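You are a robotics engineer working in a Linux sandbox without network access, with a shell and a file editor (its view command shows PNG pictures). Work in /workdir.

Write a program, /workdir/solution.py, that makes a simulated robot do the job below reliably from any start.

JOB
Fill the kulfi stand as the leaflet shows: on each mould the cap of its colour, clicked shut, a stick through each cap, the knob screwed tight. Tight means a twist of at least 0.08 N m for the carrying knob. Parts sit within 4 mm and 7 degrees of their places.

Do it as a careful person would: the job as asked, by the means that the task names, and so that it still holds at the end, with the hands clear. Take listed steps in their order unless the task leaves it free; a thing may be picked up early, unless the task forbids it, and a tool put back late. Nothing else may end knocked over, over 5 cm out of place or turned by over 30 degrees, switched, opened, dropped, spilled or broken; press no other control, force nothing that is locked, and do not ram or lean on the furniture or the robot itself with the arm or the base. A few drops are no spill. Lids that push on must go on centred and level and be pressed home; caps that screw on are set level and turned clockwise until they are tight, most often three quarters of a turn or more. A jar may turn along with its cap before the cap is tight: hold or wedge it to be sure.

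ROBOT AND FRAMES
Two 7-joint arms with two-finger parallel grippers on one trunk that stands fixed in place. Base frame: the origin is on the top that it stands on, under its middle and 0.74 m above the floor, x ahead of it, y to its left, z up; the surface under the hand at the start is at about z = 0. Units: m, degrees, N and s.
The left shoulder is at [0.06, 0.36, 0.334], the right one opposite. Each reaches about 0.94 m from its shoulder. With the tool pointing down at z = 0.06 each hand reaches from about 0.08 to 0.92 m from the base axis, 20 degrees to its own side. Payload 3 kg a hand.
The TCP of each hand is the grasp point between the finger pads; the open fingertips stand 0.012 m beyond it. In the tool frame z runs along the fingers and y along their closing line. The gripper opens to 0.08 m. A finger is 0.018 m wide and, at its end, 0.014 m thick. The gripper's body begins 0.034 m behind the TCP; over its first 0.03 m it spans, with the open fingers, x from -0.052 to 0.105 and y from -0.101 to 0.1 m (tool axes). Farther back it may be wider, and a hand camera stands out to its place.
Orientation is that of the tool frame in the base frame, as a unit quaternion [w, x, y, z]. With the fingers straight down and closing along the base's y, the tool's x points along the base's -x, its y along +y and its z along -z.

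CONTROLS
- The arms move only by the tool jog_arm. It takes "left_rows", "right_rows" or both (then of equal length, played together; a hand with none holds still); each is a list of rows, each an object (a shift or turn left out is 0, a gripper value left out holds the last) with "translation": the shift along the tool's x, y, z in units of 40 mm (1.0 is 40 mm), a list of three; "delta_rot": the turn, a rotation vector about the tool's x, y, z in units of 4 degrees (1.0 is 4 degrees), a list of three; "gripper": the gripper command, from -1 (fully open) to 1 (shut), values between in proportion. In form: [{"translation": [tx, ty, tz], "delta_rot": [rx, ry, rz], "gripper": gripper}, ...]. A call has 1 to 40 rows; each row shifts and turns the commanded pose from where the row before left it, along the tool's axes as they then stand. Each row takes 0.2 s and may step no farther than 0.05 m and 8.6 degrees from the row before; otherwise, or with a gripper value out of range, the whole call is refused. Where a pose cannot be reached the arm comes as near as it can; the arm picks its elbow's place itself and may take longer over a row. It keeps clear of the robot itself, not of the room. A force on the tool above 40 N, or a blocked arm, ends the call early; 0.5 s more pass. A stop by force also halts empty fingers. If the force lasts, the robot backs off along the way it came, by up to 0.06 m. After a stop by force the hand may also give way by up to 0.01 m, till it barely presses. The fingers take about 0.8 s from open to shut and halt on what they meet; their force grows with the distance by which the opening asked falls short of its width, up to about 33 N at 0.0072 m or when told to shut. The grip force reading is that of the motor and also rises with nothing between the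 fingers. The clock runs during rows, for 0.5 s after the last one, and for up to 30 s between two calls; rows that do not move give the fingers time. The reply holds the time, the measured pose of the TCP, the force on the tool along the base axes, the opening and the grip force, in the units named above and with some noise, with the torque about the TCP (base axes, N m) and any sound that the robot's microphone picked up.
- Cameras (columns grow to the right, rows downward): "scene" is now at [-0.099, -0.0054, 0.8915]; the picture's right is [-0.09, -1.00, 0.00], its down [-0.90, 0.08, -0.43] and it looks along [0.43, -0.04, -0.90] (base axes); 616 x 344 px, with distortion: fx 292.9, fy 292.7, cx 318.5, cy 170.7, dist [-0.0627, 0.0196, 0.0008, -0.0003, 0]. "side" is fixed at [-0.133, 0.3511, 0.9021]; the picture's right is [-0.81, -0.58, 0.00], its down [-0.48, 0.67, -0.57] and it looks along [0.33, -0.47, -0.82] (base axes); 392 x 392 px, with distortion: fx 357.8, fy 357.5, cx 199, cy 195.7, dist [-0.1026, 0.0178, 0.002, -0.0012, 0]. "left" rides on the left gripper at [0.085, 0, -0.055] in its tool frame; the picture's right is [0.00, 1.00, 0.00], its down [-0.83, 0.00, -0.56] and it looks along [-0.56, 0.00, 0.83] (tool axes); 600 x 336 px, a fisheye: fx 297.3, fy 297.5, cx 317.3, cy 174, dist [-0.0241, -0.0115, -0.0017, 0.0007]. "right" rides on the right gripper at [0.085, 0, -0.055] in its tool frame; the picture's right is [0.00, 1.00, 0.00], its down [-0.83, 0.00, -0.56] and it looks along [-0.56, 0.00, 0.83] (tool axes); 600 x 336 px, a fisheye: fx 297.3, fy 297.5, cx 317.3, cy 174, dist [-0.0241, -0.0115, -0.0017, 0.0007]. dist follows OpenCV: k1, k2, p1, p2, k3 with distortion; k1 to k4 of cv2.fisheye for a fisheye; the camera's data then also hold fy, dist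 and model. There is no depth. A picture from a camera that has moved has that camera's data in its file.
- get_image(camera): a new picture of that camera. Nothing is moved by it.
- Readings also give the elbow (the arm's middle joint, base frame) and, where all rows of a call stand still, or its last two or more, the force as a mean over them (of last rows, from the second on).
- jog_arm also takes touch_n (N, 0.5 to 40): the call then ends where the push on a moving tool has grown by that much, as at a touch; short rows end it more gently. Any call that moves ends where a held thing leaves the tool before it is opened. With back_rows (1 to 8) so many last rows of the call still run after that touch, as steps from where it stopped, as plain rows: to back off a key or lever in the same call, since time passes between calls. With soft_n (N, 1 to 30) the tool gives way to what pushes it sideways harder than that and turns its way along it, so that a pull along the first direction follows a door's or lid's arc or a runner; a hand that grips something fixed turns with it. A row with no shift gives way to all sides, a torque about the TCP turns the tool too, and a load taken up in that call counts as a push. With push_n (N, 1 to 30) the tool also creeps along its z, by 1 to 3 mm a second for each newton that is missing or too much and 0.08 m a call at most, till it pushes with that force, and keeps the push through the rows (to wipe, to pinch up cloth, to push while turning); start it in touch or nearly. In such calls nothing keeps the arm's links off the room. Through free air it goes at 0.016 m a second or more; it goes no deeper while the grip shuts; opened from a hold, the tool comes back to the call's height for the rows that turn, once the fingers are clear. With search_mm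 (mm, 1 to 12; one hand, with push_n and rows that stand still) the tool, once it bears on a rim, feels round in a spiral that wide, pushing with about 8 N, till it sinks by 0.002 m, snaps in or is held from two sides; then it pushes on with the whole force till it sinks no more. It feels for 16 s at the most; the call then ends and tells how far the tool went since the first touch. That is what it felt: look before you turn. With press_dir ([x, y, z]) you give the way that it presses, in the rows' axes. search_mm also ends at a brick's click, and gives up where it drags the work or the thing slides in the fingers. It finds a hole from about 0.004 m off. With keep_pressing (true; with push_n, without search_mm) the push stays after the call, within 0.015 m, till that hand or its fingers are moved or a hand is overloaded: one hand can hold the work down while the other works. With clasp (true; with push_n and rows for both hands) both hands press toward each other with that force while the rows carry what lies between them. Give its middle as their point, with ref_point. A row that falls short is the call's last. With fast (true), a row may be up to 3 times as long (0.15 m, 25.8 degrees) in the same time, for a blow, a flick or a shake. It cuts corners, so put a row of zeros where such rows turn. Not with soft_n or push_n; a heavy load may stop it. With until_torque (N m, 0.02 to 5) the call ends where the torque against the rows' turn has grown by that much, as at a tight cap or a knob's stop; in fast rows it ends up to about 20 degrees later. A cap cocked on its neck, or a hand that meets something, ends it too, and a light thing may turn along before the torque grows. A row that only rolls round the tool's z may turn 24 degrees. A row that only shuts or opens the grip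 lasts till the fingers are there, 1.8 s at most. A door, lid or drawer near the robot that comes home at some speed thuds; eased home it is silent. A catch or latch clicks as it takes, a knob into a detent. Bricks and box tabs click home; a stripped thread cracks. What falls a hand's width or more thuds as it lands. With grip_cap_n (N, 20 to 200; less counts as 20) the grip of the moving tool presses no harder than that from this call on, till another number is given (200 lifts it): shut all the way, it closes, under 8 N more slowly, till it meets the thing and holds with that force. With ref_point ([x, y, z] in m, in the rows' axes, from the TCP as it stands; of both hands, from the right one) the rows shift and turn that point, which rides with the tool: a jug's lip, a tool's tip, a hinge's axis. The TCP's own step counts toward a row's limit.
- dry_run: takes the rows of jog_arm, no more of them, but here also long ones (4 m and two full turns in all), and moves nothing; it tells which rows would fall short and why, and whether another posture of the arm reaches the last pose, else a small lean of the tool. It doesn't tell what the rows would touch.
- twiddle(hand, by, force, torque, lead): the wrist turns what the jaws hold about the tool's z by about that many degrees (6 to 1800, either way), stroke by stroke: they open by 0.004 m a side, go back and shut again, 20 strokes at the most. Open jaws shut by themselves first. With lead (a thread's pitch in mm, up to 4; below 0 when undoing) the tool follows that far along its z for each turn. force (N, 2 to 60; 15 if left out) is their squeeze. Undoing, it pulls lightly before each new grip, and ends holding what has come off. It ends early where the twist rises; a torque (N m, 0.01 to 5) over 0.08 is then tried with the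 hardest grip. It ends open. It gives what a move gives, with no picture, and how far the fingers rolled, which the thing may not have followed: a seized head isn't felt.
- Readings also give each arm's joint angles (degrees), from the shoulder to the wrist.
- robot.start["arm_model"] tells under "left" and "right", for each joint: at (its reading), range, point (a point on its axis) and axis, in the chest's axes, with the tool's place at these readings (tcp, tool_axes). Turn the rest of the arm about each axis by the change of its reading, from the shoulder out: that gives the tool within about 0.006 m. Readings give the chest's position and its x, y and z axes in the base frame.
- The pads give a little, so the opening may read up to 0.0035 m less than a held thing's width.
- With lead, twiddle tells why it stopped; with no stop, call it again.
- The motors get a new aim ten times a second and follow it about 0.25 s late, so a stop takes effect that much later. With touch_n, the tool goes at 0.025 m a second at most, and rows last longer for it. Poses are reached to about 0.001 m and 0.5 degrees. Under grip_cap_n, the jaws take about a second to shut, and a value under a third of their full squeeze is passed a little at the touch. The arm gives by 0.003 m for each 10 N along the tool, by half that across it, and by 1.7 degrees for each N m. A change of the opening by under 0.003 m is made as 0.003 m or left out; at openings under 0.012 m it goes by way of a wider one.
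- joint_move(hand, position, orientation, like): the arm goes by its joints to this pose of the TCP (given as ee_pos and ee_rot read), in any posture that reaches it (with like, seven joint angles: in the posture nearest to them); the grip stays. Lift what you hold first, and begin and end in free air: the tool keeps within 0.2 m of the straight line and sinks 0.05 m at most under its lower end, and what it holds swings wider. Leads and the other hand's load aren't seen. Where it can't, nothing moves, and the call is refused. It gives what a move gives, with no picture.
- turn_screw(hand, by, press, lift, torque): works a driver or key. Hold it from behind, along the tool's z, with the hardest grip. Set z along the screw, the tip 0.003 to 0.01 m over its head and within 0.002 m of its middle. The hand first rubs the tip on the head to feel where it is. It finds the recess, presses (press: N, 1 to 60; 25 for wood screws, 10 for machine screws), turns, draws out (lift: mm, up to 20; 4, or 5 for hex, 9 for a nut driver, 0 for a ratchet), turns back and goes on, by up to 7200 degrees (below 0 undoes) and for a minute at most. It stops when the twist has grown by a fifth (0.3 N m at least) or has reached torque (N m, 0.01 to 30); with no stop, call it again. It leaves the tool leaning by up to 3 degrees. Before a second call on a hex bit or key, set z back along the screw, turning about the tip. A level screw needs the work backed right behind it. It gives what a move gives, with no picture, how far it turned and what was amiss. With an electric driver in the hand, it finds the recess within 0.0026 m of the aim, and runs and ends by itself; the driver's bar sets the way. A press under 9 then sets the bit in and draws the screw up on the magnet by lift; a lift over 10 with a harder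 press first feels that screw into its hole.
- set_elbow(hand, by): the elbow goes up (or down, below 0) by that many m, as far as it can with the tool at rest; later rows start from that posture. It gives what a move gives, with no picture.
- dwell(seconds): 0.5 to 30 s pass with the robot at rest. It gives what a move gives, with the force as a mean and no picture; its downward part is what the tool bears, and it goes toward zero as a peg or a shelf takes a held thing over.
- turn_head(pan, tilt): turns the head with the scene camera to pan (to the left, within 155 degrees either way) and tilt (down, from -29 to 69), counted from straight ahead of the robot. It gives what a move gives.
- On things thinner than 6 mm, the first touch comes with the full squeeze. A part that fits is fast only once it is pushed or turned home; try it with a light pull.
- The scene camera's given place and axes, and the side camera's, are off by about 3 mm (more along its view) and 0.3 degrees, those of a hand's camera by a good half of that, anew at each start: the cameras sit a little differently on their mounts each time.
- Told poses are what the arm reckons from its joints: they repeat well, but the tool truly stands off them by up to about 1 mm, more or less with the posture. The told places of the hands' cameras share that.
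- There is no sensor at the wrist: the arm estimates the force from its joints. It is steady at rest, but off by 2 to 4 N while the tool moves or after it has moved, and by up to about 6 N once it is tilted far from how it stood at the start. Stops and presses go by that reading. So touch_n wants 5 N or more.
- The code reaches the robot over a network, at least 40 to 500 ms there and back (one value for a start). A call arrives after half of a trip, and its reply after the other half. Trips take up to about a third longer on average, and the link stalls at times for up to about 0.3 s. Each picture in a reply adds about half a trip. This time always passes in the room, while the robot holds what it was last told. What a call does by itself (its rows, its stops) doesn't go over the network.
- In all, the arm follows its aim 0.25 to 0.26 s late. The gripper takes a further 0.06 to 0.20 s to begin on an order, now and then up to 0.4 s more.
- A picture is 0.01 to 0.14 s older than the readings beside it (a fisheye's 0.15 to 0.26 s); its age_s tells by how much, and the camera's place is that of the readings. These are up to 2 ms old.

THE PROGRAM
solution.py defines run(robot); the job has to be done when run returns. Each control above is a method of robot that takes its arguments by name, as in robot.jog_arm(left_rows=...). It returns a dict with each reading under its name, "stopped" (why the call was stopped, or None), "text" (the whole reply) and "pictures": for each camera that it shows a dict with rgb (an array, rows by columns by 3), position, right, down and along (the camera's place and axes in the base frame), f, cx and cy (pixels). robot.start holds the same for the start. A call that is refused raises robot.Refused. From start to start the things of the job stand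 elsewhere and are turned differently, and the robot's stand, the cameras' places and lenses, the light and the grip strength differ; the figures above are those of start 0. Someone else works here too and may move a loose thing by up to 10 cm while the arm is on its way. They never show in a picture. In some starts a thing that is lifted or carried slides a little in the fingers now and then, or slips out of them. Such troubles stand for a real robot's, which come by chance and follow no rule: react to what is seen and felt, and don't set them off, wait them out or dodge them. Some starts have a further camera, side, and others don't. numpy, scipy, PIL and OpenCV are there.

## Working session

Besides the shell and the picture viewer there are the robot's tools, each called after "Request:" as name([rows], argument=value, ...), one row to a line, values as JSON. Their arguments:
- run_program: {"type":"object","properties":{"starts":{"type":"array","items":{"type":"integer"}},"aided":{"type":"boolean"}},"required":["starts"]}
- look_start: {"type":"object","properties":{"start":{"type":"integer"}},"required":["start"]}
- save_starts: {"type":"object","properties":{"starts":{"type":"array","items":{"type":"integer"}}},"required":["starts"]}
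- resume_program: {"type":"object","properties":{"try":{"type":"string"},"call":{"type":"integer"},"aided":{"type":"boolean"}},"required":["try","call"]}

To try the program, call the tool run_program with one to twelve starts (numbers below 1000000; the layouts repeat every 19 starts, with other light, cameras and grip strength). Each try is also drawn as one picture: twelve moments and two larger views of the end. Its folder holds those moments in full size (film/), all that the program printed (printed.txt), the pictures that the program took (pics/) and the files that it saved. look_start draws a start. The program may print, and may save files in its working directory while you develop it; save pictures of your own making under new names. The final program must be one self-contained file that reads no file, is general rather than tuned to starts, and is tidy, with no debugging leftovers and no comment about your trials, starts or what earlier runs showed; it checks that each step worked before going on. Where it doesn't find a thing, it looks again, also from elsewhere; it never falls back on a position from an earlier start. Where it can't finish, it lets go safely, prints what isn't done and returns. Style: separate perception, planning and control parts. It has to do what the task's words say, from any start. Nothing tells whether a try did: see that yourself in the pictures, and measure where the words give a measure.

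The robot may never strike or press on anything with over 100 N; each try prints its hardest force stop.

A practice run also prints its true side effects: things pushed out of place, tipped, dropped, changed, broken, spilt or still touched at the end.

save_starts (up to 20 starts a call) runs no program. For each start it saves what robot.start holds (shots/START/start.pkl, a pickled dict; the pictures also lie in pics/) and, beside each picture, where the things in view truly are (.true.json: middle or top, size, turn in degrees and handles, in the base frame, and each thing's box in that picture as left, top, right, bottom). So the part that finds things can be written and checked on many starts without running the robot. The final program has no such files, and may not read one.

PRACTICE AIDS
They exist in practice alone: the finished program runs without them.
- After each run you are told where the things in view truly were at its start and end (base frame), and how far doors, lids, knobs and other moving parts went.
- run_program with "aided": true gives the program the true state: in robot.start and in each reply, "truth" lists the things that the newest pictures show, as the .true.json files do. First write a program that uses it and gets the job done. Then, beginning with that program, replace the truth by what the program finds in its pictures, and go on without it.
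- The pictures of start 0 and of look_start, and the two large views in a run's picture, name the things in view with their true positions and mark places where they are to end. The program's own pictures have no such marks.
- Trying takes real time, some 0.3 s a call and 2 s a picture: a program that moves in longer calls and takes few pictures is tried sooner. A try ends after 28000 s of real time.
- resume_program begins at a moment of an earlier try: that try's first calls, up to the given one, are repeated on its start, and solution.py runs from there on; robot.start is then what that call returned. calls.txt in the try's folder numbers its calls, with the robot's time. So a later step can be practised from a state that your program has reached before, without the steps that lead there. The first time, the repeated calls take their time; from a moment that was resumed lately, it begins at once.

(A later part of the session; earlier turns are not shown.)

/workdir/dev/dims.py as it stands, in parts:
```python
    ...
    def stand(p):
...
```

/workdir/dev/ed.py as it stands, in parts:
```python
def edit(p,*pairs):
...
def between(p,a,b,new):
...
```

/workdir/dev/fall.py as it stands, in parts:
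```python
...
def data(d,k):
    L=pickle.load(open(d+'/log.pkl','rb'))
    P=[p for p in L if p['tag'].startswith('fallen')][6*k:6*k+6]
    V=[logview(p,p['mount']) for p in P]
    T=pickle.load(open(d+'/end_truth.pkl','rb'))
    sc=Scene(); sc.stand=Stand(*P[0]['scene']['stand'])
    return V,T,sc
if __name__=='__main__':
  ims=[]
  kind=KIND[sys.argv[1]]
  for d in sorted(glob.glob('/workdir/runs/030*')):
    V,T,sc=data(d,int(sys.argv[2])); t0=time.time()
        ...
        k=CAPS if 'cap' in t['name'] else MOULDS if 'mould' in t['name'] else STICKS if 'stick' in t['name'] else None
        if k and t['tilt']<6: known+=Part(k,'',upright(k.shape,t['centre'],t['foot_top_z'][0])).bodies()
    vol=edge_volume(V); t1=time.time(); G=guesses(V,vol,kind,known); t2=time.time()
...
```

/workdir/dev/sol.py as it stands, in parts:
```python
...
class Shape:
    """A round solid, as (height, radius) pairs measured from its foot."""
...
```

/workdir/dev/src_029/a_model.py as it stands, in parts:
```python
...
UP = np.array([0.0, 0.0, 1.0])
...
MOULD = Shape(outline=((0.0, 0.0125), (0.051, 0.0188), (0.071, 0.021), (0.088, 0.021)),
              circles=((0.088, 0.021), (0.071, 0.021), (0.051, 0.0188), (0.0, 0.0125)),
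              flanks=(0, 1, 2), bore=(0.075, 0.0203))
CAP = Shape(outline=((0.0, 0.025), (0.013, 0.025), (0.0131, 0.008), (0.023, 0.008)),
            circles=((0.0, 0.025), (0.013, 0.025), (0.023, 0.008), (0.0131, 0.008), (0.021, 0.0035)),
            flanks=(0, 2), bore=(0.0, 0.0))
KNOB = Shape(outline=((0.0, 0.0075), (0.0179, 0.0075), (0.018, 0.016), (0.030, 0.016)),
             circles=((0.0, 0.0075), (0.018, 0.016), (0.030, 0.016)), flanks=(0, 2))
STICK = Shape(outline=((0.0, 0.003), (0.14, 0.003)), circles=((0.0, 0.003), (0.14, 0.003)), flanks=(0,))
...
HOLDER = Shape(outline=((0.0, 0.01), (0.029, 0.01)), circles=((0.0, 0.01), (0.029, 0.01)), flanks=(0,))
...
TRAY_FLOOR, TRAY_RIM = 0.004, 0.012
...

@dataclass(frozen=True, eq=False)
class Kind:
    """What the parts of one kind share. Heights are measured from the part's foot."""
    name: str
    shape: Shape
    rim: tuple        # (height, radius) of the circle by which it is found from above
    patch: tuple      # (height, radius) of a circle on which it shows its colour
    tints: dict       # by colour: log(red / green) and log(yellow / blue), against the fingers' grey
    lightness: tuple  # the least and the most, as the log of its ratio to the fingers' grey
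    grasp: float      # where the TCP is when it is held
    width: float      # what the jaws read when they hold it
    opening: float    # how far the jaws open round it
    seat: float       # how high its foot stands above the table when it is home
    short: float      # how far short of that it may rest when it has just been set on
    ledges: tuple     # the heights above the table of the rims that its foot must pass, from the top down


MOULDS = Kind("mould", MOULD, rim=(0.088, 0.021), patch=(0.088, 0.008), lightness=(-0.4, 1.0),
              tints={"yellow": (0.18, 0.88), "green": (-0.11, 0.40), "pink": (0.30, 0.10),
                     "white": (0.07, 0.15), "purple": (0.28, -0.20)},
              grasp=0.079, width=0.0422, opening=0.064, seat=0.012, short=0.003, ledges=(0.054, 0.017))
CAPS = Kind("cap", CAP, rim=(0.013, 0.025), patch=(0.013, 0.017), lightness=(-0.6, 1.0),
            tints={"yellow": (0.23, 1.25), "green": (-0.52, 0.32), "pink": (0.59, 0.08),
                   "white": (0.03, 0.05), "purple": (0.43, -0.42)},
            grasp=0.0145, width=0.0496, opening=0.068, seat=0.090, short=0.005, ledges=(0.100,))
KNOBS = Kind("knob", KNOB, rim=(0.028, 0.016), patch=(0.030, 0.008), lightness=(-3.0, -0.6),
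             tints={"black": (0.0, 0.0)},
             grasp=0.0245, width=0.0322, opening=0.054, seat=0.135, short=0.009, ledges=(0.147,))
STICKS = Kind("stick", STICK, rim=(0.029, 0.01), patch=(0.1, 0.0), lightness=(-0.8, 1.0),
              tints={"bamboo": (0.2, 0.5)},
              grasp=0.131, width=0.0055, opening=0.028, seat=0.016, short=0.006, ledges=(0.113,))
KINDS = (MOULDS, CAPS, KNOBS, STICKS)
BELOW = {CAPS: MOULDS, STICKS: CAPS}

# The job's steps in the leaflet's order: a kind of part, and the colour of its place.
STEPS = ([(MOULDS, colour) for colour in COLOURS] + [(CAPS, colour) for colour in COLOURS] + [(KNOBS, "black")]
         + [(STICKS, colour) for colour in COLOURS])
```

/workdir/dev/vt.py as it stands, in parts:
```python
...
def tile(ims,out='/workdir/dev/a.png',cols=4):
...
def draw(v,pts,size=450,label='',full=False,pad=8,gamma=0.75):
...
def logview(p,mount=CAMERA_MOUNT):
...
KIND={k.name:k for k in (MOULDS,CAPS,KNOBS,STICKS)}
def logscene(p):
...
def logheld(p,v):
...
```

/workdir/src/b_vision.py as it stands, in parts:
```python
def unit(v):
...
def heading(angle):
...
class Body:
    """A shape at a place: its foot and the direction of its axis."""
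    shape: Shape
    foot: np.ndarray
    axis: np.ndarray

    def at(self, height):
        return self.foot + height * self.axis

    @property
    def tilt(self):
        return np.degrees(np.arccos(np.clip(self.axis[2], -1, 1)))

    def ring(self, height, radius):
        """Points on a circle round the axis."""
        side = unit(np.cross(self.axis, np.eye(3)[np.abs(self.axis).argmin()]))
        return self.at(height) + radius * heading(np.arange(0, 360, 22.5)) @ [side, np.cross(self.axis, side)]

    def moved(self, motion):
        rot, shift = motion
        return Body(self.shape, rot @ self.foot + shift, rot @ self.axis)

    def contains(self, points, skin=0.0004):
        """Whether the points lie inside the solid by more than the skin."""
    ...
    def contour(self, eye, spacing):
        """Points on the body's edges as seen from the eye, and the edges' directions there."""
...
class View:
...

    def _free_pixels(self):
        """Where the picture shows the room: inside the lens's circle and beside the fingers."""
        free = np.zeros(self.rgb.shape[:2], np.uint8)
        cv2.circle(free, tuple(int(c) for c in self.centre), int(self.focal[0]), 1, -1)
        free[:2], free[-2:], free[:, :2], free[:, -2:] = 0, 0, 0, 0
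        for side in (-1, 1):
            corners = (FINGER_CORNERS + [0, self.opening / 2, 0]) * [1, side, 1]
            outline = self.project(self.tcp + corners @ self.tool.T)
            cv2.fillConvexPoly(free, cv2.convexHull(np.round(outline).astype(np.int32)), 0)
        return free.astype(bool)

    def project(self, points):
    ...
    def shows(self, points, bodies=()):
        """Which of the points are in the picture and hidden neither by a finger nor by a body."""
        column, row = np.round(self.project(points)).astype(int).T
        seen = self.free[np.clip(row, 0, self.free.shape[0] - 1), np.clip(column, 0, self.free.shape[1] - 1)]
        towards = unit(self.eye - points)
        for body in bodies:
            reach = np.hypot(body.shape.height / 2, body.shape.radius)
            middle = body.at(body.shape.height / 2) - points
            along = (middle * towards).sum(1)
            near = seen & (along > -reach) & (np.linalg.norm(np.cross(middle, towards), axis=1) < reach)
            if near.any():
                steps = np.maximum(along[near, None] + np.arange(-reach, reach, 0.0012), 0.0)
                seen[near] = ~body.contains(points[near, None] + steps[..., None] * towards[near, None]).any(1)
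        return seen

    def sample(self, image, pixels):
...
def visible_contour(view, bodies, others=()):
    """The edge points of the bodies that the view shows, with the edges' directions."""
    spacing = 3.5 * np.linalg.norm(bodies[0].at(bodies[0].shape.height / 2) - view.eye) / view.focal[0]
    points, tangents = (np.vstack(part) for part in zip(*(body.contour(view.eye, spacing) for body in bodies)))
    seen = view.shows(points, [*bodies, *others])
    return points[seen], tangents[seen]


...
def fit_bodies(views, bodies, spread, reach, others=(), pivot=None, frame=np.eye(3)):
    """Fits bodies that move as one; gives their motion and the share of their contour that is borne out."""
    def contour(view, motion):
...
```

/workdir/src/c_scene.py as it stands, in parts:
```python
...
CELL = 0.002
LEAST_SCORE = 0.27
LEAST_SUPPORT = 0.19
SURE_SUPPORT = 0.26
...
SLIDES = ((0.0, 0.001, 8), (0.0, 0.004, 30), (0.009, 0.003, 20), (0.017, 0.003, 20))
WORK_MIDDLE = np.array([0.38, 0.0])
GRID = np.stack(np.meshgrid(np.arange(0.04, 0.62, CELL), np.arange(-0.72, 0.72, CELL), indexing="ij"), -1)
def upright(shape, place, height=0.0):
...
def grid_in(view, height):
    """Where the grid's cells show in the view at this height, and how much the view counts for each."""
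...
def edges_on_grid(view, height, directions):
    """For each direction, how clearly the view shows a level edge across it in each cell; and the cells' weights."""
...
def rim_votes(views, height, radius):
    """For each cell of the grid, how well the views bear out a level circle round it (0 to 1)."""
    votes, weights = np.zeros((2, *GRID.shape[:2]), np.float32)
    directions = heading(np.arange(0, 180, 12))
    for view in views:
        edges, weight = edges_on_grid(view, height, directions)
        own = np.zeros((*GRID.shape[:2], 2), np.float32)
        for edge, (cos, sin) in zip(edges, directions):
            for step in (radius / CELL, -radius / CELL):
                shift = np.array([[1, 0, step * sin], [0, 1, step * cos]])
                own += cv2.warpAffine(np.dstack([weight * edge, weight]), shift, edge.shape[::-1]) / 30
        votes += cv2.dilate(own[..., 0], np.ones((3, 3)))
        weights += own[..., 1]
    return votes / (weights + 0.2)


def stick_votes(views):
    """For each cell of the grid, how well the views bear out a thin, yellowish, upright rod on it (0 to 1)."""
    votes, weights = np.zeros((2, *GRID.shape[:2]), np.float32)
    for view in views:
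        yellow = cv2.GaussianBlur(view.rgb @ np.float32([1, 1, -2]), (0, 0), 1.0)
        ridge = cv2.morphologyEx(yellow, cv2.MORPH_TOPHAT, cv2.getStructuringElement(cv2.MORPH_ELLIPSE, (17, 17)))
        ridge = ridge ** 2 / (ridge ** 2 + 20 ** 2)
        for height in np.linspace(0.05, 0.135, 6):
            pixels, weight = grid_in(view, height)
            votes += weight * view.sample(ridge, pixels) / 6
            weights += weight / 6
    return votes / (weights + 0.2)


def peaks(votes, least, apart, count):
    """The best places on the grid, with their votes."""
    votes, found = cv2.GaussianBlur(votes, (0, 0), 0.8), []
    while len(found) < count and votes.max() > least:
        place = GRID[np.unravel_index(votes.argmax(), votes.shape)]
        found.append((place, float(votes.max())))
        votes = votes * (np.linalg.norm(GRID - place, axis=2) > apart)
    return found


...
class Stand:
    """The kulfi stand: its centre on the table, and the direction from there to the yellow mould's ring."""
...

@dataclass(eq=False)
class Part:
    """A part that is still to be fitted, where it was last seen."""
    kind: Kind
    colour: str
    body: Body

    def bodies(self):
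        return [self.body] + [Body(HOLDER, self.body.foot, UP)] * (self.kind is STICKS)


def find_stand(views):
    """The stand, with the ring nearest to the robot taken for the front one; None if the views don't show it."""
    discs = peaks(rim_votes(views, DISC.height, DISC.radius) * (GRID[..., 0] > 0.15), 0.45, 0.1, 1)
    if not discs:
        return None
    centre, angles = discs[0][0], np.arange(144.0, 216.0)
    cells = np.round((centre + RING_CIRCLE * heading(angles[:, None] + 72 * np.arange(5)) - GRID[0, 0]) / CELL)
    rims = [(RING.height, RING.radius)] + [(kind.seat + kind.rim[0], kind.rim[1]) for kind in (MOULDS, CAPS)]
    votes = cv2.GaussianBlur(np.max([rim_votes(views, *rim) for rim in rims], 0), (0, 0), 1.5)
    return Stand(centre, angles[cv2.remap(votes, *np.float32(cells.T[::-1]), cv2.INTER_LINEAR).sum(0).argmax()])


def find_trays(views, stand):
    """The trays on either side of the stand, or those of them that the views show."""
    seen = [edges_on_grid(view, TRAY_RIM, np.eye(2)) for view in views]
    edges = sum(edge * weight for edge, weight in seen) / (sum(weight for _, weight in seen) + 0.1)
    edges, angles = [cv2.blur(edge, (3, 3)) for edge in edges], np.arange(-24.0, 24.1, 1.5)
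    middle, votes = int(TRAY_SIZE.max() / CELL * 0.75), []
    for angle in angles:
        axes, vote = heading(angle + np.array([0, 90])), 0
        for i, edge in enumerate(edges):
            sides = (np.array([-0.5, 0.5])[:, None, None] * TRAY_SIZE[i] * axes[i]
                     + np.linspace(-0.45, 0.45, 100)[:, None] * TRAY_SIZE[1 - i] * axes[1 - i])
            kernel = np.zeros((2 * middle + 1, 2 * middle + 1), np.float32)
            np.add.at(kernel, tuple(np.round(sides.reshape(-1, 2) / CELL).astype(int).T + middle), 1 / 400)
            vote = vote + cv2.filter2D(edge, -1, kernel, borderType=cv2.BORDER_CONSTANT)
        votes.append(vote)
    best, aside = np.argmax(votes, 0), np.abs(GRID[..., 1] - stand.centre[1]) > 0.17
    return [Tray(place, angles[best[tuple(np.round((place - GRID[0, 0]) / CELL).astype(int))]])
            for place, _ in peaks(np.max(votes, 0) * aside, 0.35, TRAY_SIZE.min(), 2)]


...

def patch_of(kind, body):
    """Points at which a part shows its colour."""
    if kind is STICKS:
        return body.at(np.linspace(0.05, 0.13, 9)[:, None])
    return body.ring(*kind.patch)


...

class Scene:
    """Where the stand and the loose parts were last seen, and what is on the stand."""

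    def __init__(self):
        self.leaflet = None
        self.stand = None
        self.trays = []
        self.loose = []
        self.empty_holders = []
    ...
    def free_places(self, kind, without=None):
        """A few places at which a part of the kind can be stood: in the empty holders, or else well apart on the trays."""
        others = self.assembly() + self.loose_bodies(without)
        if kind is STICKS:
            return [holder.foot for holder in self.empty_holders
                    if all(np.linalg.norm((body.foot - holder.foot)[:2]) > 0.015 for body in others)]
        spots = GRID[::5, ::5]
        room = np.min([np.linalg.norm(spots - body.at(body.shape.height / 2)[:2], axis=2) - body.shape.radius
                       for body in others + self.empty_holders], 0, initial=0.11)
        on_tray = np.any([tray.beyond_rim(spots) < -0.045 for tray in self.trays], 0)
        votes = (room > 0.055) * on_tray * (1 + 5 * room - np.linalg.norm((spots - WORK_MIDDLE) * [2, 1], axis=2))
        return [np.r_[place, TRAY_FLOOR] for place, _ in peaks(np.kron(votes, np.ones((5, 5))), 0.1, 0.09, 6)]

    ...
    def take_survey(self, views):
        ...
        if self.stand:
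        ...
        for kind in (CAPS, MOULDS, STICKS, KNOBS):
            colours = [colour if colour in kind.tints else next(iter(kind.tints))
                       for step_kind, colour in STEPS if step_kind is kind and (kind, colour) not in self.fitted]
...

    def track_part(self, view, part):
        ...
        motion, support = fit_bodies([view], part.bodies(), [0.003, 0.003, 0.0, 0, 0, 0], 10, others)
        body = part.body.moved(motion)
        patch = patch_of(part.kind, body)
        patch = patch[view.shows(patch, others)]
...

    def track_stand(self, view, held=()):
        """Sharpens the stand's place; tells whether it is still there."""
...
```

```bash
cd /workdir; export OMP_NUM_THREADS=1 OPENBLAS_NUM_THREADS=1; python3 dev/fall.py stick 0 4; cp dev/a.png dev/b.png; python3 dev/fall.py knob 0 4
```

```text
start20 1 0 0 [('bamboo', 85), ('bamboo', 86)] v0.67 s0.65 t90>90 [ 0.14  0.39 -0.68] =bamboo86 e5 | v0.59 s0.43 t90>95 [ 0.15  0.16 -1.17] @[ 0.49 -0.27  0.01] | v0.54 s0.43 t90>99 [ 0.08  0.24 -0.72] @[ 0.52 -0.33  0.01] | v0.54 s0.42 t90>94 [ 0.17  0.39 -0.43] @[ 0.45 -0.23  0.01]
start22 1 0 0 [('bamboo', 90), ('bamboo', 79)] v0.68 s0.57 t90>89 [ 0.19  0.44 -0.65] =bamboo90 e2 | v0.50 s0.54 t90>79 [ 0.19  0.45 -0.42] @[ 0.38 -0.34  0.02] | v0.56 s0.48 t90>89 [ 0.18  0.43 -0.71] @[ 0.43 -0.31  0.01] | v0.53 s0.45 t90>90 [ 0.18  0.44 -0.64] @[ 0.4  -0.3   0.01]
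start24 1 0 0 [('bamboo', 86), ('bamboo', 90)] v0.68 s0.84 t90>91 [ 0.1   0.23 -0.94] =bamboo86 e3 | v0.66 s0.57 t90>91 [ 0.18  0.4  -0.49] @[ 0.39 -0.31  0.01] | v0.67 s0.53 t90>88 [ 0.18  0.42 -0.56] =bamboo90 e1 | v0.57 s0.41 t90>89 [ 0.17  0.41 -0.55] @[ 0.42 -0.36  0.01]
start25 1 0 1 [('bamboo', 96), ('bamboo', 85)] v0.80 s0.68 t90>96 [ 0.15  0.38 -0.14] =bamboo96 e2 | v0.65 s0.61 t90>92 [ 0.18  0.41 -0.74] =bamboo85 e2 | v0.62 s0.47 t90>96 [ 0.14  0.37 -0.19] @[ 0.33 -0.1   0.01] | v0.65 s0.46 t90>93 [ 0.16  0.38 -0.26] @[ 0.37 -0.16  0.01]
start28 1 0 0 [('bamboo', 95), ('bamboo', 97)] v0.67 s0.67 t90>96 [ 0.15  0.41 -0.42] =bamboo97 e2 | v0.69 s0.54 t90>96 [ 0.17  0.42 -0.46] =bamboo95 e2 | v0.51 s0.53 t90>94 [ 0.15  0.38 -0.49] @[ 0.51 -0.06  0.01] | v0.56 s0.45 t90>93 [ 0.15  0.41 -0.41] @[ 0.46 -0.1   0.01]
start31 1 0 1 [('bamboo', 81), ('bamboo', 90)] v0.66 s0.71 t90>99 [ 0.16  0.41 -0.29] @[ 0.3  -0.07  0.01] | v0.55 s0.67 t90>98 [ 0.15  0.39 -0.29] @[ 0.31 -0.04  0.01] | v0.75 s0.64 t90>89 [ 0.16  0.39 -0.49] =bamboo90 e3 | v0.76 s0.60 t90>86 [ 0.16  0.42 -0.38] =bamboo81 e7
start38 1 0 0 [('bamboo', 99), ('bamboo', 90)] v0.55 s0.65 t90>93 [ 0.15  0.4  -0.43] =bamboo90 e6 | v0.60 s0.53 t90>97 [ 0.14  0.39 -0.25] @[ 0.46 -0.2   0.01] | v0.75 s0.52 t90>92 [ 0.15  0.39 -0.35] =bamboo99 e7 | v0.61 s0.48 t90>85 [ 0.18  0.38 -0.56] @[ 0.46 -0.26  0.01]
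start41 1 0 0 [('bamboo', 90), ('bamboo', 99)] v0.71 s0.66 t90>89 [ 0.13  0.36 -0.44] =bamboo90 e6 | v0.58 s0.59 t90>91 [ 0.13  0.36 -0.41] @[ 0.51 -0.16  0.01] | v0.58 s0.53 t90>89 [ 0.13  0.36 -0.51] @[ 0.54 -0.1   0.01] | v0.45 s0.44 t90>87 [ 0.13  0.34 -0.59] @[ 0.55 -0.07  0.01]
start44 1 0 0 [('bamboo', 90), ('bamboo', 90)] v0.61 s0.80 t90>91 [ 0.15  0.38 -0.65] =bamboo90 e4 | v0.75 s0.65 t90>89 [ 0.17  0.41 -0.53] =bamboo90 e1 | v0.53 s0.62 t90>89 [ 0.14  0.38 -0.66] @[ 0.54 -0.1   0.01] | v0.54 s0.60 t90>88 [ 0.14  0.39 -0.74] @[ 0.54 -0.16  0.01]
start47 1 0 1 [('bamboo', 90), ('bamboo', 111)] v0.75 s0.61 t90>89 [ 0.16  0.39 -0.32] =bamboo90 e2 | v0.59 s0.50 t90>89 [ 0.17  0.38 -0.35] @[ 0.32 -0.21  0.01] | v0.64 s0.43 t90>93 [ 0.19  0.46 -0.77] @[ 0.42 -0.25  0.01] | v0.56 s0.41 t90>89 [ 0.18  0.39 -0.43] @[ 0.35 -0.25  0.01]
start20 1 0 1 [] v0.62 s0.44 t90>90 [ 0.02  0.01 -0.02] @[0.06 0.27 0.02] | v0.56 s0.32 t65>72 [0.02 0.01 0.03] @[0.06 0.27 0.02] | v0.68 s0.31 t180>175 [ 0.03  0.01 -0.  ] @[ 0.06 -0.28  0.02] | v0.63 s0.31 t90>90 [ 0.22  0.24 -0.8 ] @[ 0.23 -0.18  0.02]
start22 1 0 1 [] v0.74 s0.64 t180>179 [ 0.03  0.03 -1.46] @[ 0.41 -0.42  0.02] | v0.59 s0.40 t65>64 [ 0.03  0.04 -1.42] @[ 0.41 -0.42  0.01] | v0.76 s0.36 t180>178 [ 0.24  1.33 -0.71] =yellow29 e10 | v0.55 s0.32 t65>50 [0.02 0.01 0.15] @[0.06 0.26 0.02]
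start24 1 0 1 [] v0.65 s0.43 t90>88 [-0.02  0.04 -0.5 ] @[0.53 0.03 0.02] | v0.54 s0.39 t65>69 [ 0.02  0.05 -0.19] @[0.46 0.07 0.02] | v0.61 s0.38 t180>178 [ 0.03  0.02 -1.41] @[ 0.34 -0.38  0.02] | v0.69 s0.33 t180>175 [ 0.01  0.02 -0.01] @[ 0.06 -0.28  0.02]
start25 1 0 1 [] v0.68 s0.30 t90>106 [-0.37  0.24 -0.76] @[0.44 0.33 0.02] | v0.74 s0.29 t90>89 [0.02 0.04 0.01] =rose m83 e3 | v0.73 s0.28 t90>97 [ 0.    0.04 -0.23] =pista 83 e7 | v0.64 s0.25 t180>174 [0.02 0.02 0.08] @[0.06 0.27 0.02]
start28 1 0 1 [] v0.72 s0.58 t180>179 [ 0.02  0.03 -1.22] @[ 0.4  -0.31  0.02] | v0.62 s0.41 t90>89 [0.03 0.02 0.02] @[0.05 0.27 0.02] | v0.57 s0.39 t65>65 [ 0.02  0.02 -1.4 ] @[ 0.4  -0.32  0.01] | v0.54 s0.34 t65>71 [0.03 0.02 0.06] @[ 0.06 -0.27  0.02]
start31 1 0 1 [] v0.55 s0.42 t65>59 [ 0.04  0.03 -1.58] @[ 0.33 -0.15  0.01] | v0.71 s0.41 t180>178 [ 0.05  0.03 -1.61] @[ 0.33 -0.16  0.03] | v0.64 s0.29 t90>87 [ 0.23  0.26 -0.79] @[ 0.2  -0.14  0.02] | v0.57 s0.27 t65>62 [ 0.05  0.11 -0.38] @[ 0.25 -0.15  0.02]
start38 1 0 1 [] v0.73 s0.27 t180>177 [-0.03  0.08 -0.87] @[0.51 0.22 0.02] | v0.71 s0.27 t90>101 [ 0.01  0.05 -0.58] =malai 83 e10 | v0.69 s0.27 t90>82 [ 0.02  0.04 -0.09] =rose m83 e7 | v0.56 s0.24 t65>57 [ 0.07  0.04 -1.66] @[ 0.38 -0.24  0.02]
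start41 1 0 1 [] v0.70 s0.51 t180>177 [ 0.02  0.03 -1.35] @[ 0.35 -0.37  0.02] | v0.60 s0.43 t90>90 [0.02 0.01 0.  ] @[0.06 0.27 0.02] | v0.53 s0.33 t65>72 [0.02 0.01 0.08] @[ 0.06 -0.27  0.02] | v0.52 s0.32 t65>72 [0.02 0.01 0.07] @[0.06 0.27 0.02]
start44 1 0 1 [] v0.63 s0.68 t65>54 [ 0.01  0.03 -1.64] @[ 0.45 -0.07  0.02] | v0.71 s0.33 t180>173 [ 0.26  0.52 -1.03] @[ 0.45 -0.35  0.02] | v0.58 s0.30 t65>62 [0.04 0.04 0.12] @[0.46 0.26 0.02] | v0.66 s0.29 t90>81 [0.02 0.04 0.01] =rose m83 e9
start47 1 0 1 [] v0.65 s0.39 t65>68 [ 0.04  0.04 -1.26] @[ 0.39 -0.24  0.02] | v0.69 s0.36 t180>171 [0.02 0.01 0.06] @[ 0.06 -0.28  0.02] | v0.55 s0.33 t65>73 [0.02 0.01 0.1 ] @[ 0.06 -0.27  0.02] | v0.66 s0.31 t90>99 [ 0.12 -0.12 -0.69] @[0.28 0.25 0.02]
```

View /workdir/dev/a.png

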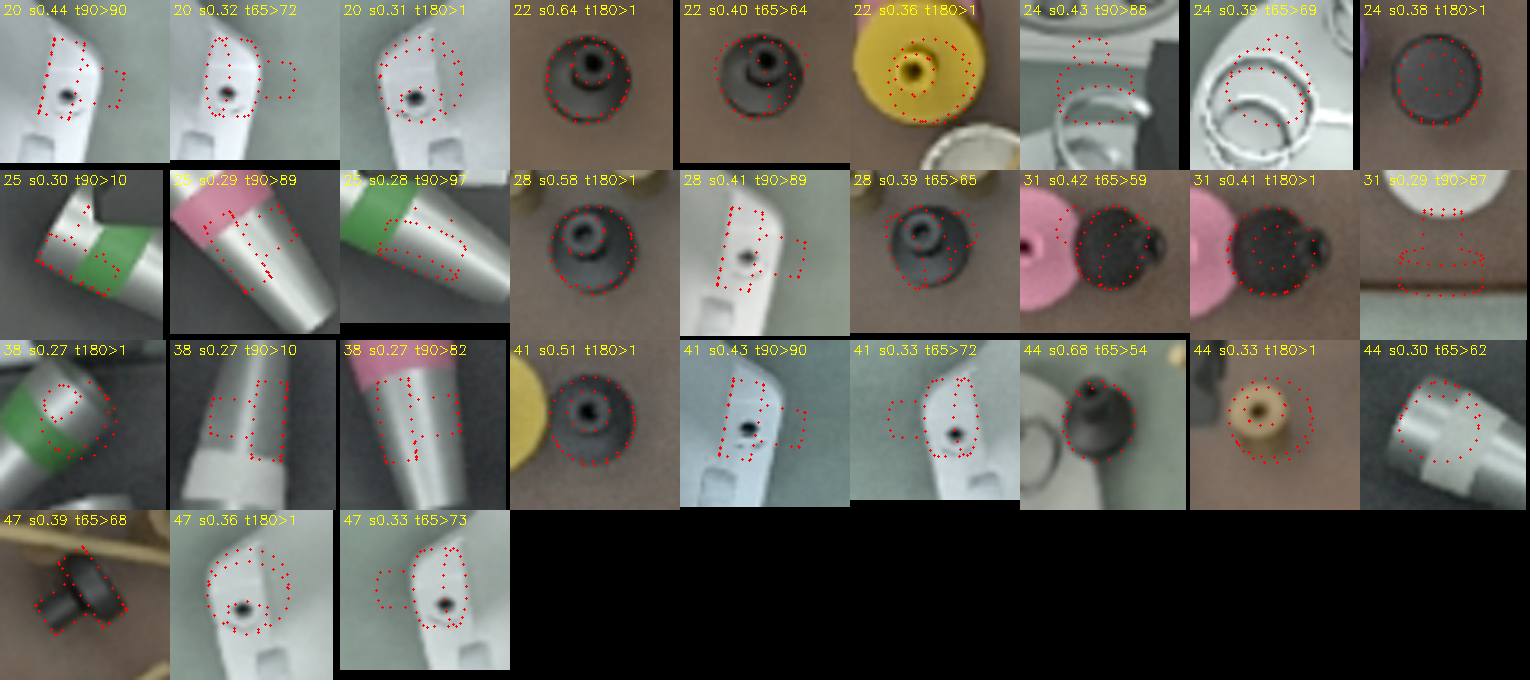

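```bash
cd /workdir; export OMP_NUM_THREADS=1 OPENBLAS_NUM_THREADS=1; python3 - <<'E'
import sys; sys.path.insert(0,'dev')
from ed import *
p='src/a_model.py'
edit(p,('''            circles=((0.0, 0.025), (0.013, 0.025), (0.023, 0.008), (0.0131, 0.008), (0.021, 0.0035)),
''','''            circles=((0.0, 0.025), (0.0, 0.0218), (0.013, 0.025), (0.023, 0.008), (0.0131, 0.008), (0.021, 0.0035)),
'''))
between(p,'@dataclass(frozen=True, eq=False)\nclass Kind','KINDS = (','''@dataclass(frozen=True, eq=False)
class Patch:
    """Circles round a part's axis on which it shows its colour, and how that looks against the fingers' grey."""
    heights: tuple
    radius: float
    tints: dict       # by colour: log(red / green) and log(yellow / blue)
    lightness: tuple  # the least and the most, as the log of a ratio


KULFI = Patch((0.088,), 0.008, lightness=(-0.4, 1.0),
              tints={"yellow": (0.18, 0.88), "green": (-0.11, 0.40), "pink": (0.30, 0.10),
                     "white": (0.07, 0.15), "purple": (0.28, -0.20)})
PLASTIC = Patch((0.013,), 0.017, lightness=(-0.6, 1.0),
                tints={"yellow": (0.23, 1.25), "green": (-0.52, 0.32), "pink": (0.59, 0.08),
                       "white": (0.03, 0.05), "purple": (0.43, -0.42)})
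BLACK = Patch((0.030,), 0.008, lightness=(-3.0, -0.6), tints={"black": (0.0, 0.0)})
BAMBOO = Patch(tuple(np.linspace(0.05, 0.13, 9)), 0.0, lightness=(-0.8, 1.0), tints={"bamboo": (0.2, 0.5)})


@dataclass(frozen=True, eq=False)
class Kind:
    """What the parts of one kind share. Heights are measured from the part's foot."""
    name: str
    shape: Shape
    rim: tuple       # (height, radius) of the circle by which it is found from above
    top: Patch       # its colour when it stands
    side: Patch      # its colour when it has fallen
    tilts: tuple     # the tilts at which it comes to rest when it falls
    grasp: float     # where the TCP is when it is held
    handles: tuple   # where the TCP may be when it is held for the other hand to take
    opening: float   # how far the jaws open round it
    seat: float      # how high its foot stands above the table when it is home
    short: float     # how far short of that it may rest when it has just been set on
    ledges: tuple    # the heights above the table of the rims that its foot must pass, from the top down


MOULDS = Kind("mould", MOULD, rim=(0.088, 0.021), top=KULFI, side=replace(PLASTIC, heights=(0.061,), radius=0.01),
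              tilts=(83,), grasp=0.079, handles=(0.04, 0.028, 0.016), opening=0.064,
              seat=0.012, short=0.003, ledges=(0.054, 0.017))
CAPS = Kind("cap", CAP, rim=(0.013, 0.025), top=PLASTIC, side=replace(PLASTIC, heights=(0.007,), radius=0.013),
            tilts=(29, 100, 180), grasp=0.0145, handles=(0.0,), opening=0.068,
            seat=0.090, short=0.005, ledges=(0.100,))
KNOBS = Kind("knob", KNOB, rim=(0.028, 0.016), top=BLACK, side=replace(BLACK, heights=(0.023,), radius=0.007),
             tilts=(62, 180), grasp=0.0245, handles=(0.003,), opening=0.054,
             seat=0.135, short=0.009, ledges=(0.147,))
STICKS = Kind("stick", STICK, rim=(0.029, 0.01), top=BAMBOO, side=BAMBOO,
              tilts=(90,), grasp=0.131, handles=(0.055, 0.035, 0.015), opening=0.028,
              seat=0.016, short=0.006, ledges=(0.113,))
''')
p='src/c_scene.py'
between(p,'def stick_votes(','def peaks(','''def mean_on_grid(views, images, heights):
    """For each cell of the grid, the mean of the views' images at these heights over it."""
    total, weights = np.zeros((2, *GRID.shape[:2]), np.float32)
    for view, image in zip(views, images):
        for height in heights:
            pixels, weight = grid_in(view, height)
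            total += weight * view.sample(image, pixels)
            weights += weight
    return total / (weights + 0.2 * len(heights))


def rod_image(view):
    """How clearly each pixel lies on something thin and yellowish (0 to 1)."""
    yellow = cv2.GaussianBlur(view.rgb @ np.float32([1, 1, -2]), (0, 0), 1.0)
    ridge = cv2.morphologyEx(yellow, cv2.MORPH_TOPHAT, cv2.getStructuringElement(cv2.MORPH_ELLIPSE, (17, 17)))
    return ridge ** 2 / (ridge ** 2 + 20 ** 2)


def likeness(patch, colour, tints):
    """How like the tints are to the patch in that colour (0 to 1)."""
    depth = np.linalg.norm(patch.tints[colour])
    miss = np.linalg.norm(tints[..., :2] - patch.tints[colour], axis=-1) / (0.09 + 0.27 * depth)
    off = np.maximum(patch.lightness[0] - 0.7 * depth - tints[..., 2], tints[..., 2] - patch.lightness[1])
    return np.exp(-0.5 * (miss ** 2 + (off.clip(0) / 0.2) ** 2))


def cell_at(place):
    return tuple(np.round((place - GRID[0, 0]) / CELL).astype(int))


''')
between(p,'@dataclass(eq=False)\nclass Part','def find_stand','''@dataclass(eq=False)
class Part:
    """A part that is still to be fitted, where it was last seen."""
    kind: Kind
    colour: str
    body: Body

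    @property
    def fallen(self):
        return self.body.tilt > 10

    @property
    def patch(self):
        return self.kind.side if self.fallen else self.kind.top

    def bodies(self):
        return [self.body] + [Body(HOLDER, self.body.foot, UP)] * (self.kind is STICKS and not self.fallen)

    def patch_points(self):
        return np.vstack([self.body.ring(height, self.patch.radius) for height in self.patch.heights])

    def likeness(self, views, others):
        """How like its own colour the views show it (0 to 1); the steeper a view, the more it counts."""
        points, total, weights = self.patch_points(), 0.0, 0.0
        for view in views:
            seen = points[view.shows(points, others)]
            if len(seen):
                tints = np.median(view.tints(view.project(seen)[None])[0], 0)
                weight = unit(view.eye - seen[0])[2] ** 4 * (len(seen) / len(points)) ** 4
                total += weight * np.log(likeness(self.patch, self.colour, tints) + 0.05)
                weights += weight
        return np.exp(total / weights) if weights > (len(views) > 1) * 0.1 else 0.0


''')
edit(p,('''angles[best[tuple(np.round((place - GRID[0, 0]) / CELL).astype(int))]])
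''','''angles[best[cell_at(place)]])
'''))
between(p,'def patch_of(','class Scene:','''def clear_of(bodies, radius):
    """The cells of the grid on which something of this radius has room beside the bodies."""
    return np.all([np.linalg.norm(GRID - body.middle[:2], axis=2) > body.shape.radius + radius for body in bodies], 0)


def find_parts(views, kind, colours, known):
    """The upright parts of a kind and of these colours that the views show, beside the known bodies."""
    votes = rim_votes(views, TRAY_FLOOR - 0.001 + kind.rim[0], kind.rim[1])
    if kind is STICKS:
        votes = np.sqrt(votes * mean_on_grid(views, [rod_image(view) for view in views], np.linspace(0.05, 0.135, 6)))
    found = peaks(votes * (GRID[..., 0] < 0.53) * clear_of(known, kind.rim[1] - 0.005), 0.3, 1.5 * kind.rim[1], 20)
    parts = [[Part(kind, colour, upright(kind.shape, place, TRAY_FLOOR)) for colour in colours] for place, _ in found]
    scores = np.reshape([vote * part.likeness(views, known) for row, (_, vote) in zip(parts, found) for part in row],
                        (len(found), len(colours)))
    return [parts[i][j] for i, j in zip(*linear_sum_assignment(-scores)) if scores[i, j] > LEAST_SCORE]


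def resting(shape, tilt, bearing):
    """A body that rests on a tray with its middle over the origin, tilted towards the bearing."""
    cos, sin = heading(tilt)
    axis = np.r_[sin * heading(bearing), cos]
    lift = max(radius * sin - height * cos for height, radius in shape.outline)
    return Body(shape, np.r_[-axis[:2] * shape.height / 2, TRAY_FLOOR + lift], axis)


def edges_by_level(views):
    """For each of the levels and directions, how clearly the views show an edge at or next to each cell."""
    def widened(edges, weight):
        return np.array([cv2.dilate(edge, np.ones((3, 3))) for edge in edges]) * weight, weight

    sums = [[sum(part) for part in zip(*(widened(*edges_on_grid(view, height, DIRECTIONS)) for view in views))]
            for height in LEVELS]
    return [edges / (weights + 0.1) for edges, weights in sums]


def gathered(maps, offsets):
    """For each cell, the mean of the maps, each read at its offset from that cell."""
    return sum(np.roll(each, -np.round(offset[:2] / CELL).astype(int), (0, 1))
               for each, offset in zip(maps, offsets)) / len(offsets)


def outline_votes(edges, body):
    """For each cell, how well the edges bear out the body, as seen from above, shifted from the origin to there."""
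    points, tangents = body.contour(UP, 0.006)
    hidden = body.contains(points[:, None] + np.arange(0, 0.05, 0.002)[:, None] * UP).any(1)
    seen = ~hidden & (np.abs(tangents[:, 2]) < 0.9)
    levels = np.abs(points[seen, 2:] - LEVELS).argmin(1)
    directions = np.abs(tangents[seen, :2] @ DIRECTIONS.T).argmin(1)
    return gathered([edges[i][j] for i, j in zip(levels, directions)], points[seen])


def settle(views, part, others, reach=11):
    """The part where it best fits the views that look down on it, and how well they bear it out."""
    body = part.body
    weights = np.array([view.shows(body.middle[None], others)[0] * unit(view.eye - body.middle)[2] for view in views])
    views = [views[i] for i in np.argsort(-weights)[:3] if weights[i] > min(0.7, 0.9 * weights.max())]
    side = unit(np.cross(UP, body.axis) + [1e-6, 0, 0])
    spread = [0.003, 0.003, 0.003, 6, 6, 6] if part.fallen else [0.003, 0.003, 0.001, 0, 0, 0]
    motion, support = fit_bodies(views, [body], spread, reach, others, body.middle, np.c_[np.cross(side, UP), side, UP])
    part = replace(part, body=body.moved(motion))
    return part, support * min(2 * part.likeness(views, others), 1)


def find_fallen(views, edges, kind, colour, known):
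    """The likeliest place for a part to lie, and how well the views bear it out."""
    if kind is STICKS:
        images = [rod_image(view) for view in views]
    else:
        images = [np.float32(likeness(kind.side, colour, view.tints(view.pixels))) for view in views]
    paint, room = mean_on_grid(views, images, [0.007 + kind.shape.radius * 0.7]), clear_of(known, -0.005)
    guesses = []
    for tilt in kind.tilts:
        for bearing in np.arange(0, 360, 0.6 / kind.shape.height if tilt < 180 else 360):
            body = resting(kind.shape, tilt, bearing)
            points = body.at(np.linspace(0, 0.14, 24)[:, None]) if kind is STICKS else body.ring(*kind.side.heights, 0.006)
            votes = outline_votes(edges, body) * np.sqrt(gathered([paint] * len(points), points)) * room
            guesses += [(vote, body.moved((np.eye(3), np.r_[place, 0]))) for place, vote in peaks(votes, 0.0, 0.05, 2)]
    fits = [(*settle(views, Part(kind, colour, body), known), vote)
            for vote, body in sorted(guesses, key=lambda guess: -guess[0])[:4 if kind is STICKS else 16]]
    return max(fits, key=lambda fit: fit[1] * fit[2])


''')
edit(p,('''WORK_MIDDLE =''','''LEVELS = np.arange(0.006, 0.04, 0.008)  # the heights at which the edges of a fallen part are looked for
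DIRECTIONS = heading(np.arange(0, 180, 12))
WORK_MIDDLE ='''),
('''    directions = heading(np.arange(0, 180, 12))
    for view in views:
        edges, weight = edges_on_grid(view, height, directions)''','''    for view in views:
        edges, weight = edges_on_grid(view, height, DIRECTIONS)'''),
('zip(edges, directions):','zip(edges, DIRECTIONS):'),
('colour if colour in kind.tints else next(iter(kind.tints))','colour if colour in kind.top.tints else next(iter(kind.top.tints))'),
('body.at(body.shape.height / 2)[:2]','body.middle[:2]'))
between(p,"        body = part.body.moved(motion)\n        patch","    def track_stand",'''        found = replace(part, body=part.body.moved(motion))
        if support < (SURE_SUPPORT if part.kind is STICKS else LEAST_SUPPORT):
            return False
        glossy = part.kind is KNOBS and support > 0.35  # the knob's gloss can hide its black
        if found.likeness([view], others) < 0.3 and not glossy:
            return False
        part.body = found.body
        return True

''')
p='src/b_vision.py'
edit(p,('''    @property
    def tilt(self):''','''    @property
    def middle(self):
        return self.at(self.shape.height / 2)

    @property
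    def tilt(self):'''),
('body.at(body.shape.height / 2) - points','body.middle - points'),
('bodies[0].at(bodies[0].shape.height / 2)','bodies[0].middle'),
('''    def _free_pixels(self):''','''    @property
    def pixels(self):
        return np.indices(self.rgb.shape[1::-1]).T

    def _free_pixels(self):'''))
E
cat > dev/t54.py <<'E'
from vt import *
names=dict(mango='yellow',pista='green',rose='pink',malai='white',jamun='purple')
def data(d,k):
    L=pickle.load(open(d+'/log.pkl','rb'))
    P=[p for p in L if p['tag'].startswith('fallen')][6*k:6*k+6]
    V=[logview(p,p['mount']) for p in P]
    T=pickle.load(open(d+'/end_truth.pkl','rb'))
    sc=Scene(); sc.stand=Stand(*P[0]['scene']['stand'])
    return V,T,sc
def ident(t):
    k=CAPS if 'cap' in t['name'] else MOULDS if 'mould' in t['name'] else STICKS if 'stick' in t['name'] else None
    w=t['name'].split()[0]; return k,names.get(w,w)
if __name__=='__main__':
  ims=[]; kind=KIND[sys.argv[1]]
  for d in sorted(glob.glob('/workdir/runs/030*')):
    V,T,sc=data(d,int(sys.argv[2])); t0=time.time(); E=edges_by_level(V); out=[]
    todo=[t for t in T if ident(t)[0] is kind and (t['tilt']>5 or kind is not STICKS)] or [None]
    if kind in (CAPS,MOULDS): todo=[t for i,t in enumerate(todo) if t['tilt']>5 or ident(t)[1]=='white' or i==int(d[-2:])%5]
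    found=[]
    for me in todo+[None]*(kind is STICKS):
        known=sc.stand.bodies()+found
        for t in T:
            k,c=ident(t)
            if k and t['tilt']<6 and t is not me: known+=Part(k,'',upright(k.shape,t['centre'],t['foot_top_z'][0])).bodies()
        col=ident(me)[1] if me else 'black' if kind is KNOBS else 'bamboo'
        part,s,v=find_fallen(V,E,kind,col,known)
        if kind is STICKS: found.append(part.body); me=min(todo,key=lambda t:np.linalg.norm(part.body.middle-t['centre']))
        up=find_parts(V,kind,[col],known) if kind is not STICKS else []
        su=settle(V,up[0],known)[1] if up else 0
        out.append(f"{col[:3]} s{s:.2f} v{v:.2f} t{part.body.tilt:.0f} up{su:.2f}"+(f" true{me['tilt']} e{np.linalg.norm(part.body.middle-me['centre'])*1000:.0f}" if me else ''))
        w=max(V,key=lambda w:w.shows(part.body.middle[None])[0]*unit(w.eye-part.body.middle)[2])
        ims.append(draw(w,[visible_contour(w,[part.body])[0]],155,d[-2:]+' '+out[-1][4:20],pad=12))
    print(d[-7:],'%.0fs'%(time.time()-t0),' | '.join(out),flush=True)
  tile(ims,cols=10,out=f'/workdir/dev/{kind.name}.png')
E
(python3 dev/t54.py knob 0; python3 dev/t54.py stick 0) > dev/o1.txt 2>&1 & (python3 dev/t54.py cap 0; python3 dev/t54.py mould 0) > dev/o2.txt 2>&1; wait; cat dev/o1.txt dev/o2.txt
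```

```text
start20 3s bla s0.51 v0.50 t53 up0.62
start22 3s bla s0.63 v0.58 t179 up0.00
start24 3s bla s0.52 v0.49 t53 up0.71
start25 4s bla s0.27 v0.38 t71 up0.19
start28 3s bla s0.58 v0.60 t179 up0.00
start31 3s bla s0.54 v0.44 t46 up0.13
start38 4s bla s0.34 v0.44 t65 up0.18
start41 3s bla s0.51 v0.54 t177 up0.00
start44 3s bla s0.71 v0.52 t52 up0.25
start47 4s bla s0.40 v0.48 t68 up0.00
start20 6s bam s0.73 v0.51 t87 up0.00 true85 e6 | bam s0.67 v0.52 t87 up0.00 true86 e1 | bam s0.00 v0.52 t92 up0.00 true86 e5
start22 6s bam s0.58 v0.54 t89 up0.00 true90 e2 | bam s0.00 v0.54 t90 up0.00 true90 e2 | bam s0.00 v0.54 t90 up0.00 true90 e2
start24 6s bam s0.52 v0.59 t87 up0.00 true90 e2 | bam s0.00 v0.59 t90 up0.00 true90 e2 | bam s0.00 v0.59 t90 up0.00 true90 e2
start25 6s bam s0.68 v0.74 t84 up0.00 true96 e2 | bam s0.00 v0.74 t90 up0.00 true96 e4 | bam s0.00 v0.74 t90 up0.00 true96 e4
start28 6s bam s0.67 v0.54 t84 up0.00 true97 e2 | bam s0.55 v0.58 t96 up0.00 true95 e2 | bam s0.00 v0.58 t90 up0.00 true95 e3
start31 6s bam s0.64 v0.64 t91 up0.00 true90 e3 | bam s0.60 v0.66 t94 up0.00 true81 e7 | bam s0.00 v0.66 t90 up0.00 true81 e8
start38 5s bam s0.72 v0.64 t99 up0.00 true99 e4 | bam s0.00 v0.64 t90 up0.00 true99 e10 | bam s0.00 v0.64 t90 up0.00 true99 e10
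start41 5s bam s0.66 v0.60 t89 up0.00 true90 e5 | bam s0.00 v0.60 t90 up0.00 true90 e6 | bam s0.00 v0.60 t90 up0.00 true90 e6
start44 5s bam s0.65 v0.65 t91 up0.00 true90 e1 | bam s0.00 v0.65 t90 up0.00 true90 e2 | bam s0.00 v0.65 t90 up0.00 true90 e2
start47 5s bam s0.61 v0.66 t89 up0.00 true90 e2 | bam s0.00 v0.66 t90 up0.00 true90 e1 | bam s0.00 v0.66 t90 up0.00 true90 e1
start20 11s yel s0.40 v0.51 t26 up0.47 true0 e4 | whi s0.45 v0.75 t22 up0.67 true0 e6 | pur s0.57 v0.44 t108 up0.00 true110 e1
start22 10s yel s0.70 v0.56 t28 up0.00 true29 e2 | pin s0.18 v0.46 t102 up0.00 true0 e15 | whi s0.73 v0.82 t178 up0.36 true180 e2
start24 7s whi s0.58 v0.61 t120 up0.67 true0 e365 | pur s0.65 v0.58 t178 up0.37 true180 e1
start25 8s yel s0.41 v0.61 t21 up0.60 true0 e5 | whi s0.51 v0.83 t92 up0.69 true0 e635
start28 7s whi s0.47 v0.75 t24 up0.62 true0 e4 | pur s0.48 v0.18 t97 up0.00 true180 e1030
start31 8s gre s0.44 v0.58 t27 up0.61 true0 e2 | whi s0.42 v0.74 t21 up0.65 true0 e7
start38 8s yel s0.62 v0.67 t172 up0.00 true172 e3 | whi s0.41 v0.80 t97 up0.57 true0 e534
start41 8s gre s0.43 v0.60 t22 up0.60 true0 e2 | whi s0.52 v0.76 t25 up0.67 true0 e3
start44 8s whi s0.50 v0.75 t23 up0.69 true0 e3 | pur s0.40 v0.58 t24 up0.60 true0 e5
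start47 10s pin s0.39 v0.70 t34 up0.56 true0 e9 | whi s0.44 v0.76 t24 up0.59 true0 e3 | pur s0.54 v0.60 t28 up0.00 true29 e2
start20 8s yel s0.41 v0.73 t85 up0.00 true83 e1 | whi s0.26 v0.46 t86 up0.58 true0 e77
start22 8s pin s0.16 v0.33 t86 up0.61 true0 e454 | whi s0.24 v0.59 t82 up0.52 true0 e442
start24 9s whi s0.21 v0.42 t79 up0.66 true0 e82 | pur s0.23 v0.42 t79 up0.40 true0 e542
start25 17s yel s0.13 v0.34 t82 up0.53 true0 e535 | gre s0.42 v0.50 t84 up0.00 true83 e2 | pin s0.34 v0.65 t79 up0.00 true83 e2 | whi s0.41 v0.65 t82 up0.00 true83 e2
start28 6s whi s0.26 v0.47 t92 up0.51 true0 e253
start31 15s gre s0.13 v0.32 t85 up0.40 true0 e665 | pin s0.35 v0.59 t84 up0.00 true83 e1 | whi s0.52 v0.58 t76 up0.00 true76 e3
start38 13s gre s0.30 v0.57 t81 up0.00 true83 e2 | pin s0.41 v0.58 t84 up0.00 true83 e1 | whi s0.50 v0.73 t85 up0.00 true83 e3
start41 15s gre s0.15 v0.31 t78 up0.52 true0 e696 | pin s0.13 v0.43 t85 up0.00 true142 e327 | whi s0.46 v0.70 t84 up0.00 true83 e1
start44 19s yel s0.40 v0.63 t83 up0.00 true83 e1 | pin s0.35 v0.47 t88 up0.00 true83 e2 | whi s0.38 v0.56 t82 up0.00 true83 e2 | pur s0.40 v0.60 t83 up0.00 true83 e2
start47 19s gre s0.34 v0.50 t83 up0.00 true83 e1 | pin s0.23 v0.45 t88 up0.54 true0 e475 | whi s0.17 v0.44 t83 up0.48 true0 e421 | pur s0.41 v0.57 t83 up0.00 true83 e2
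```

View /workdir/dev/knob.png

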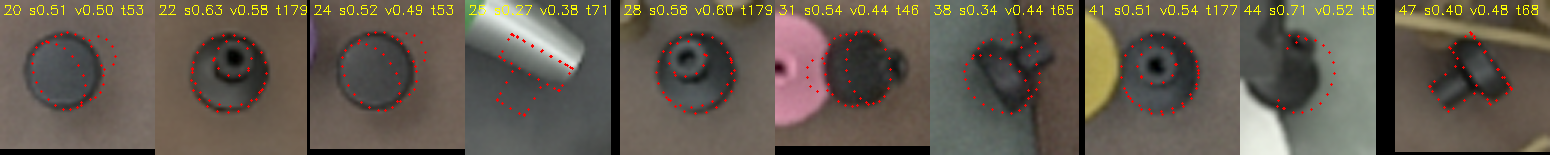

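```bash
cd /workdir; export OMP_NUM_THREADS=1 OPENBLAS_NUM_THREADS=1; cat > dev/t55.py <<'E'
from vt import *
L=pickle.load(open('runs/029_start41/log.pkl','rb'))
V=[logview(L[i],L[i]['mount']) for i in (68,75,76,83,84)]
def shape(b,R=0.016,r=0.0075,lo=0.018,hi=0.030):
    return Shape(outline=((0.0,r-0.001),(0.001,r),(lo-0.0001,r),(lo,R-b),(lo+b,R),(hi-b,R),(hi,R-b)),circles=((0.0005,r-0.0003),(lo+0.5*b,R-0.15*b),(hi-0.5*b,R-0.15*b)),flanks=(1,4))
best=None
for bear in range(0,360,20):
    b=resting(shape(0.002),62,bear).moved((np.eye(3),np.array([0.358,-0.381,0])))
    m,s=fit_bodies(V[:4],[b],[0.003,0.003,0.002,6,6,10],25,[],b.middle)
    if best is None or s>best[0]: best=(s,b.moved(m))
s,b=best; print(s,b.foot,b.tilt)
ims=[draw(v,[visible_contour(v,[b])[0]],390,'',pad=10,gamma=0.5) for v in V[:4]]
for run in ('029_start39','029_start42','029_start46','029_start38'):
    L=pickle.load(open(f'runs/{run}/log.pkl','rb'))
    I=[i for i,p in enumerate(L) if p['tag'].startswith('black-knob') and 'survey' not in p['tag']]
    k=[i for i in I if 'look_at_held' in L[i]['tag']][0]
    p=L[k-1]; v=logview(p,p['mount']); q=[q for q in logscene(p).loose if q.kind is KNOBS][0]
    ims.append(draw(v,[visible_contour(v,[q.body])[0]],390,run,pad=10,gamma=0.5))
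    p=L[k]; v=logview(p,p['mount']); ims.append(draw(v,[visible_contour(v,logheld(p,v))[0]],390,run,pad=25,gamma=0.5))
tile(ims,cols=4)
E
python3 dev/t55.py
```

```text
0.41766046770109094 [ 0.3569 -0.3647  0.0114] 62.615072590919404
```

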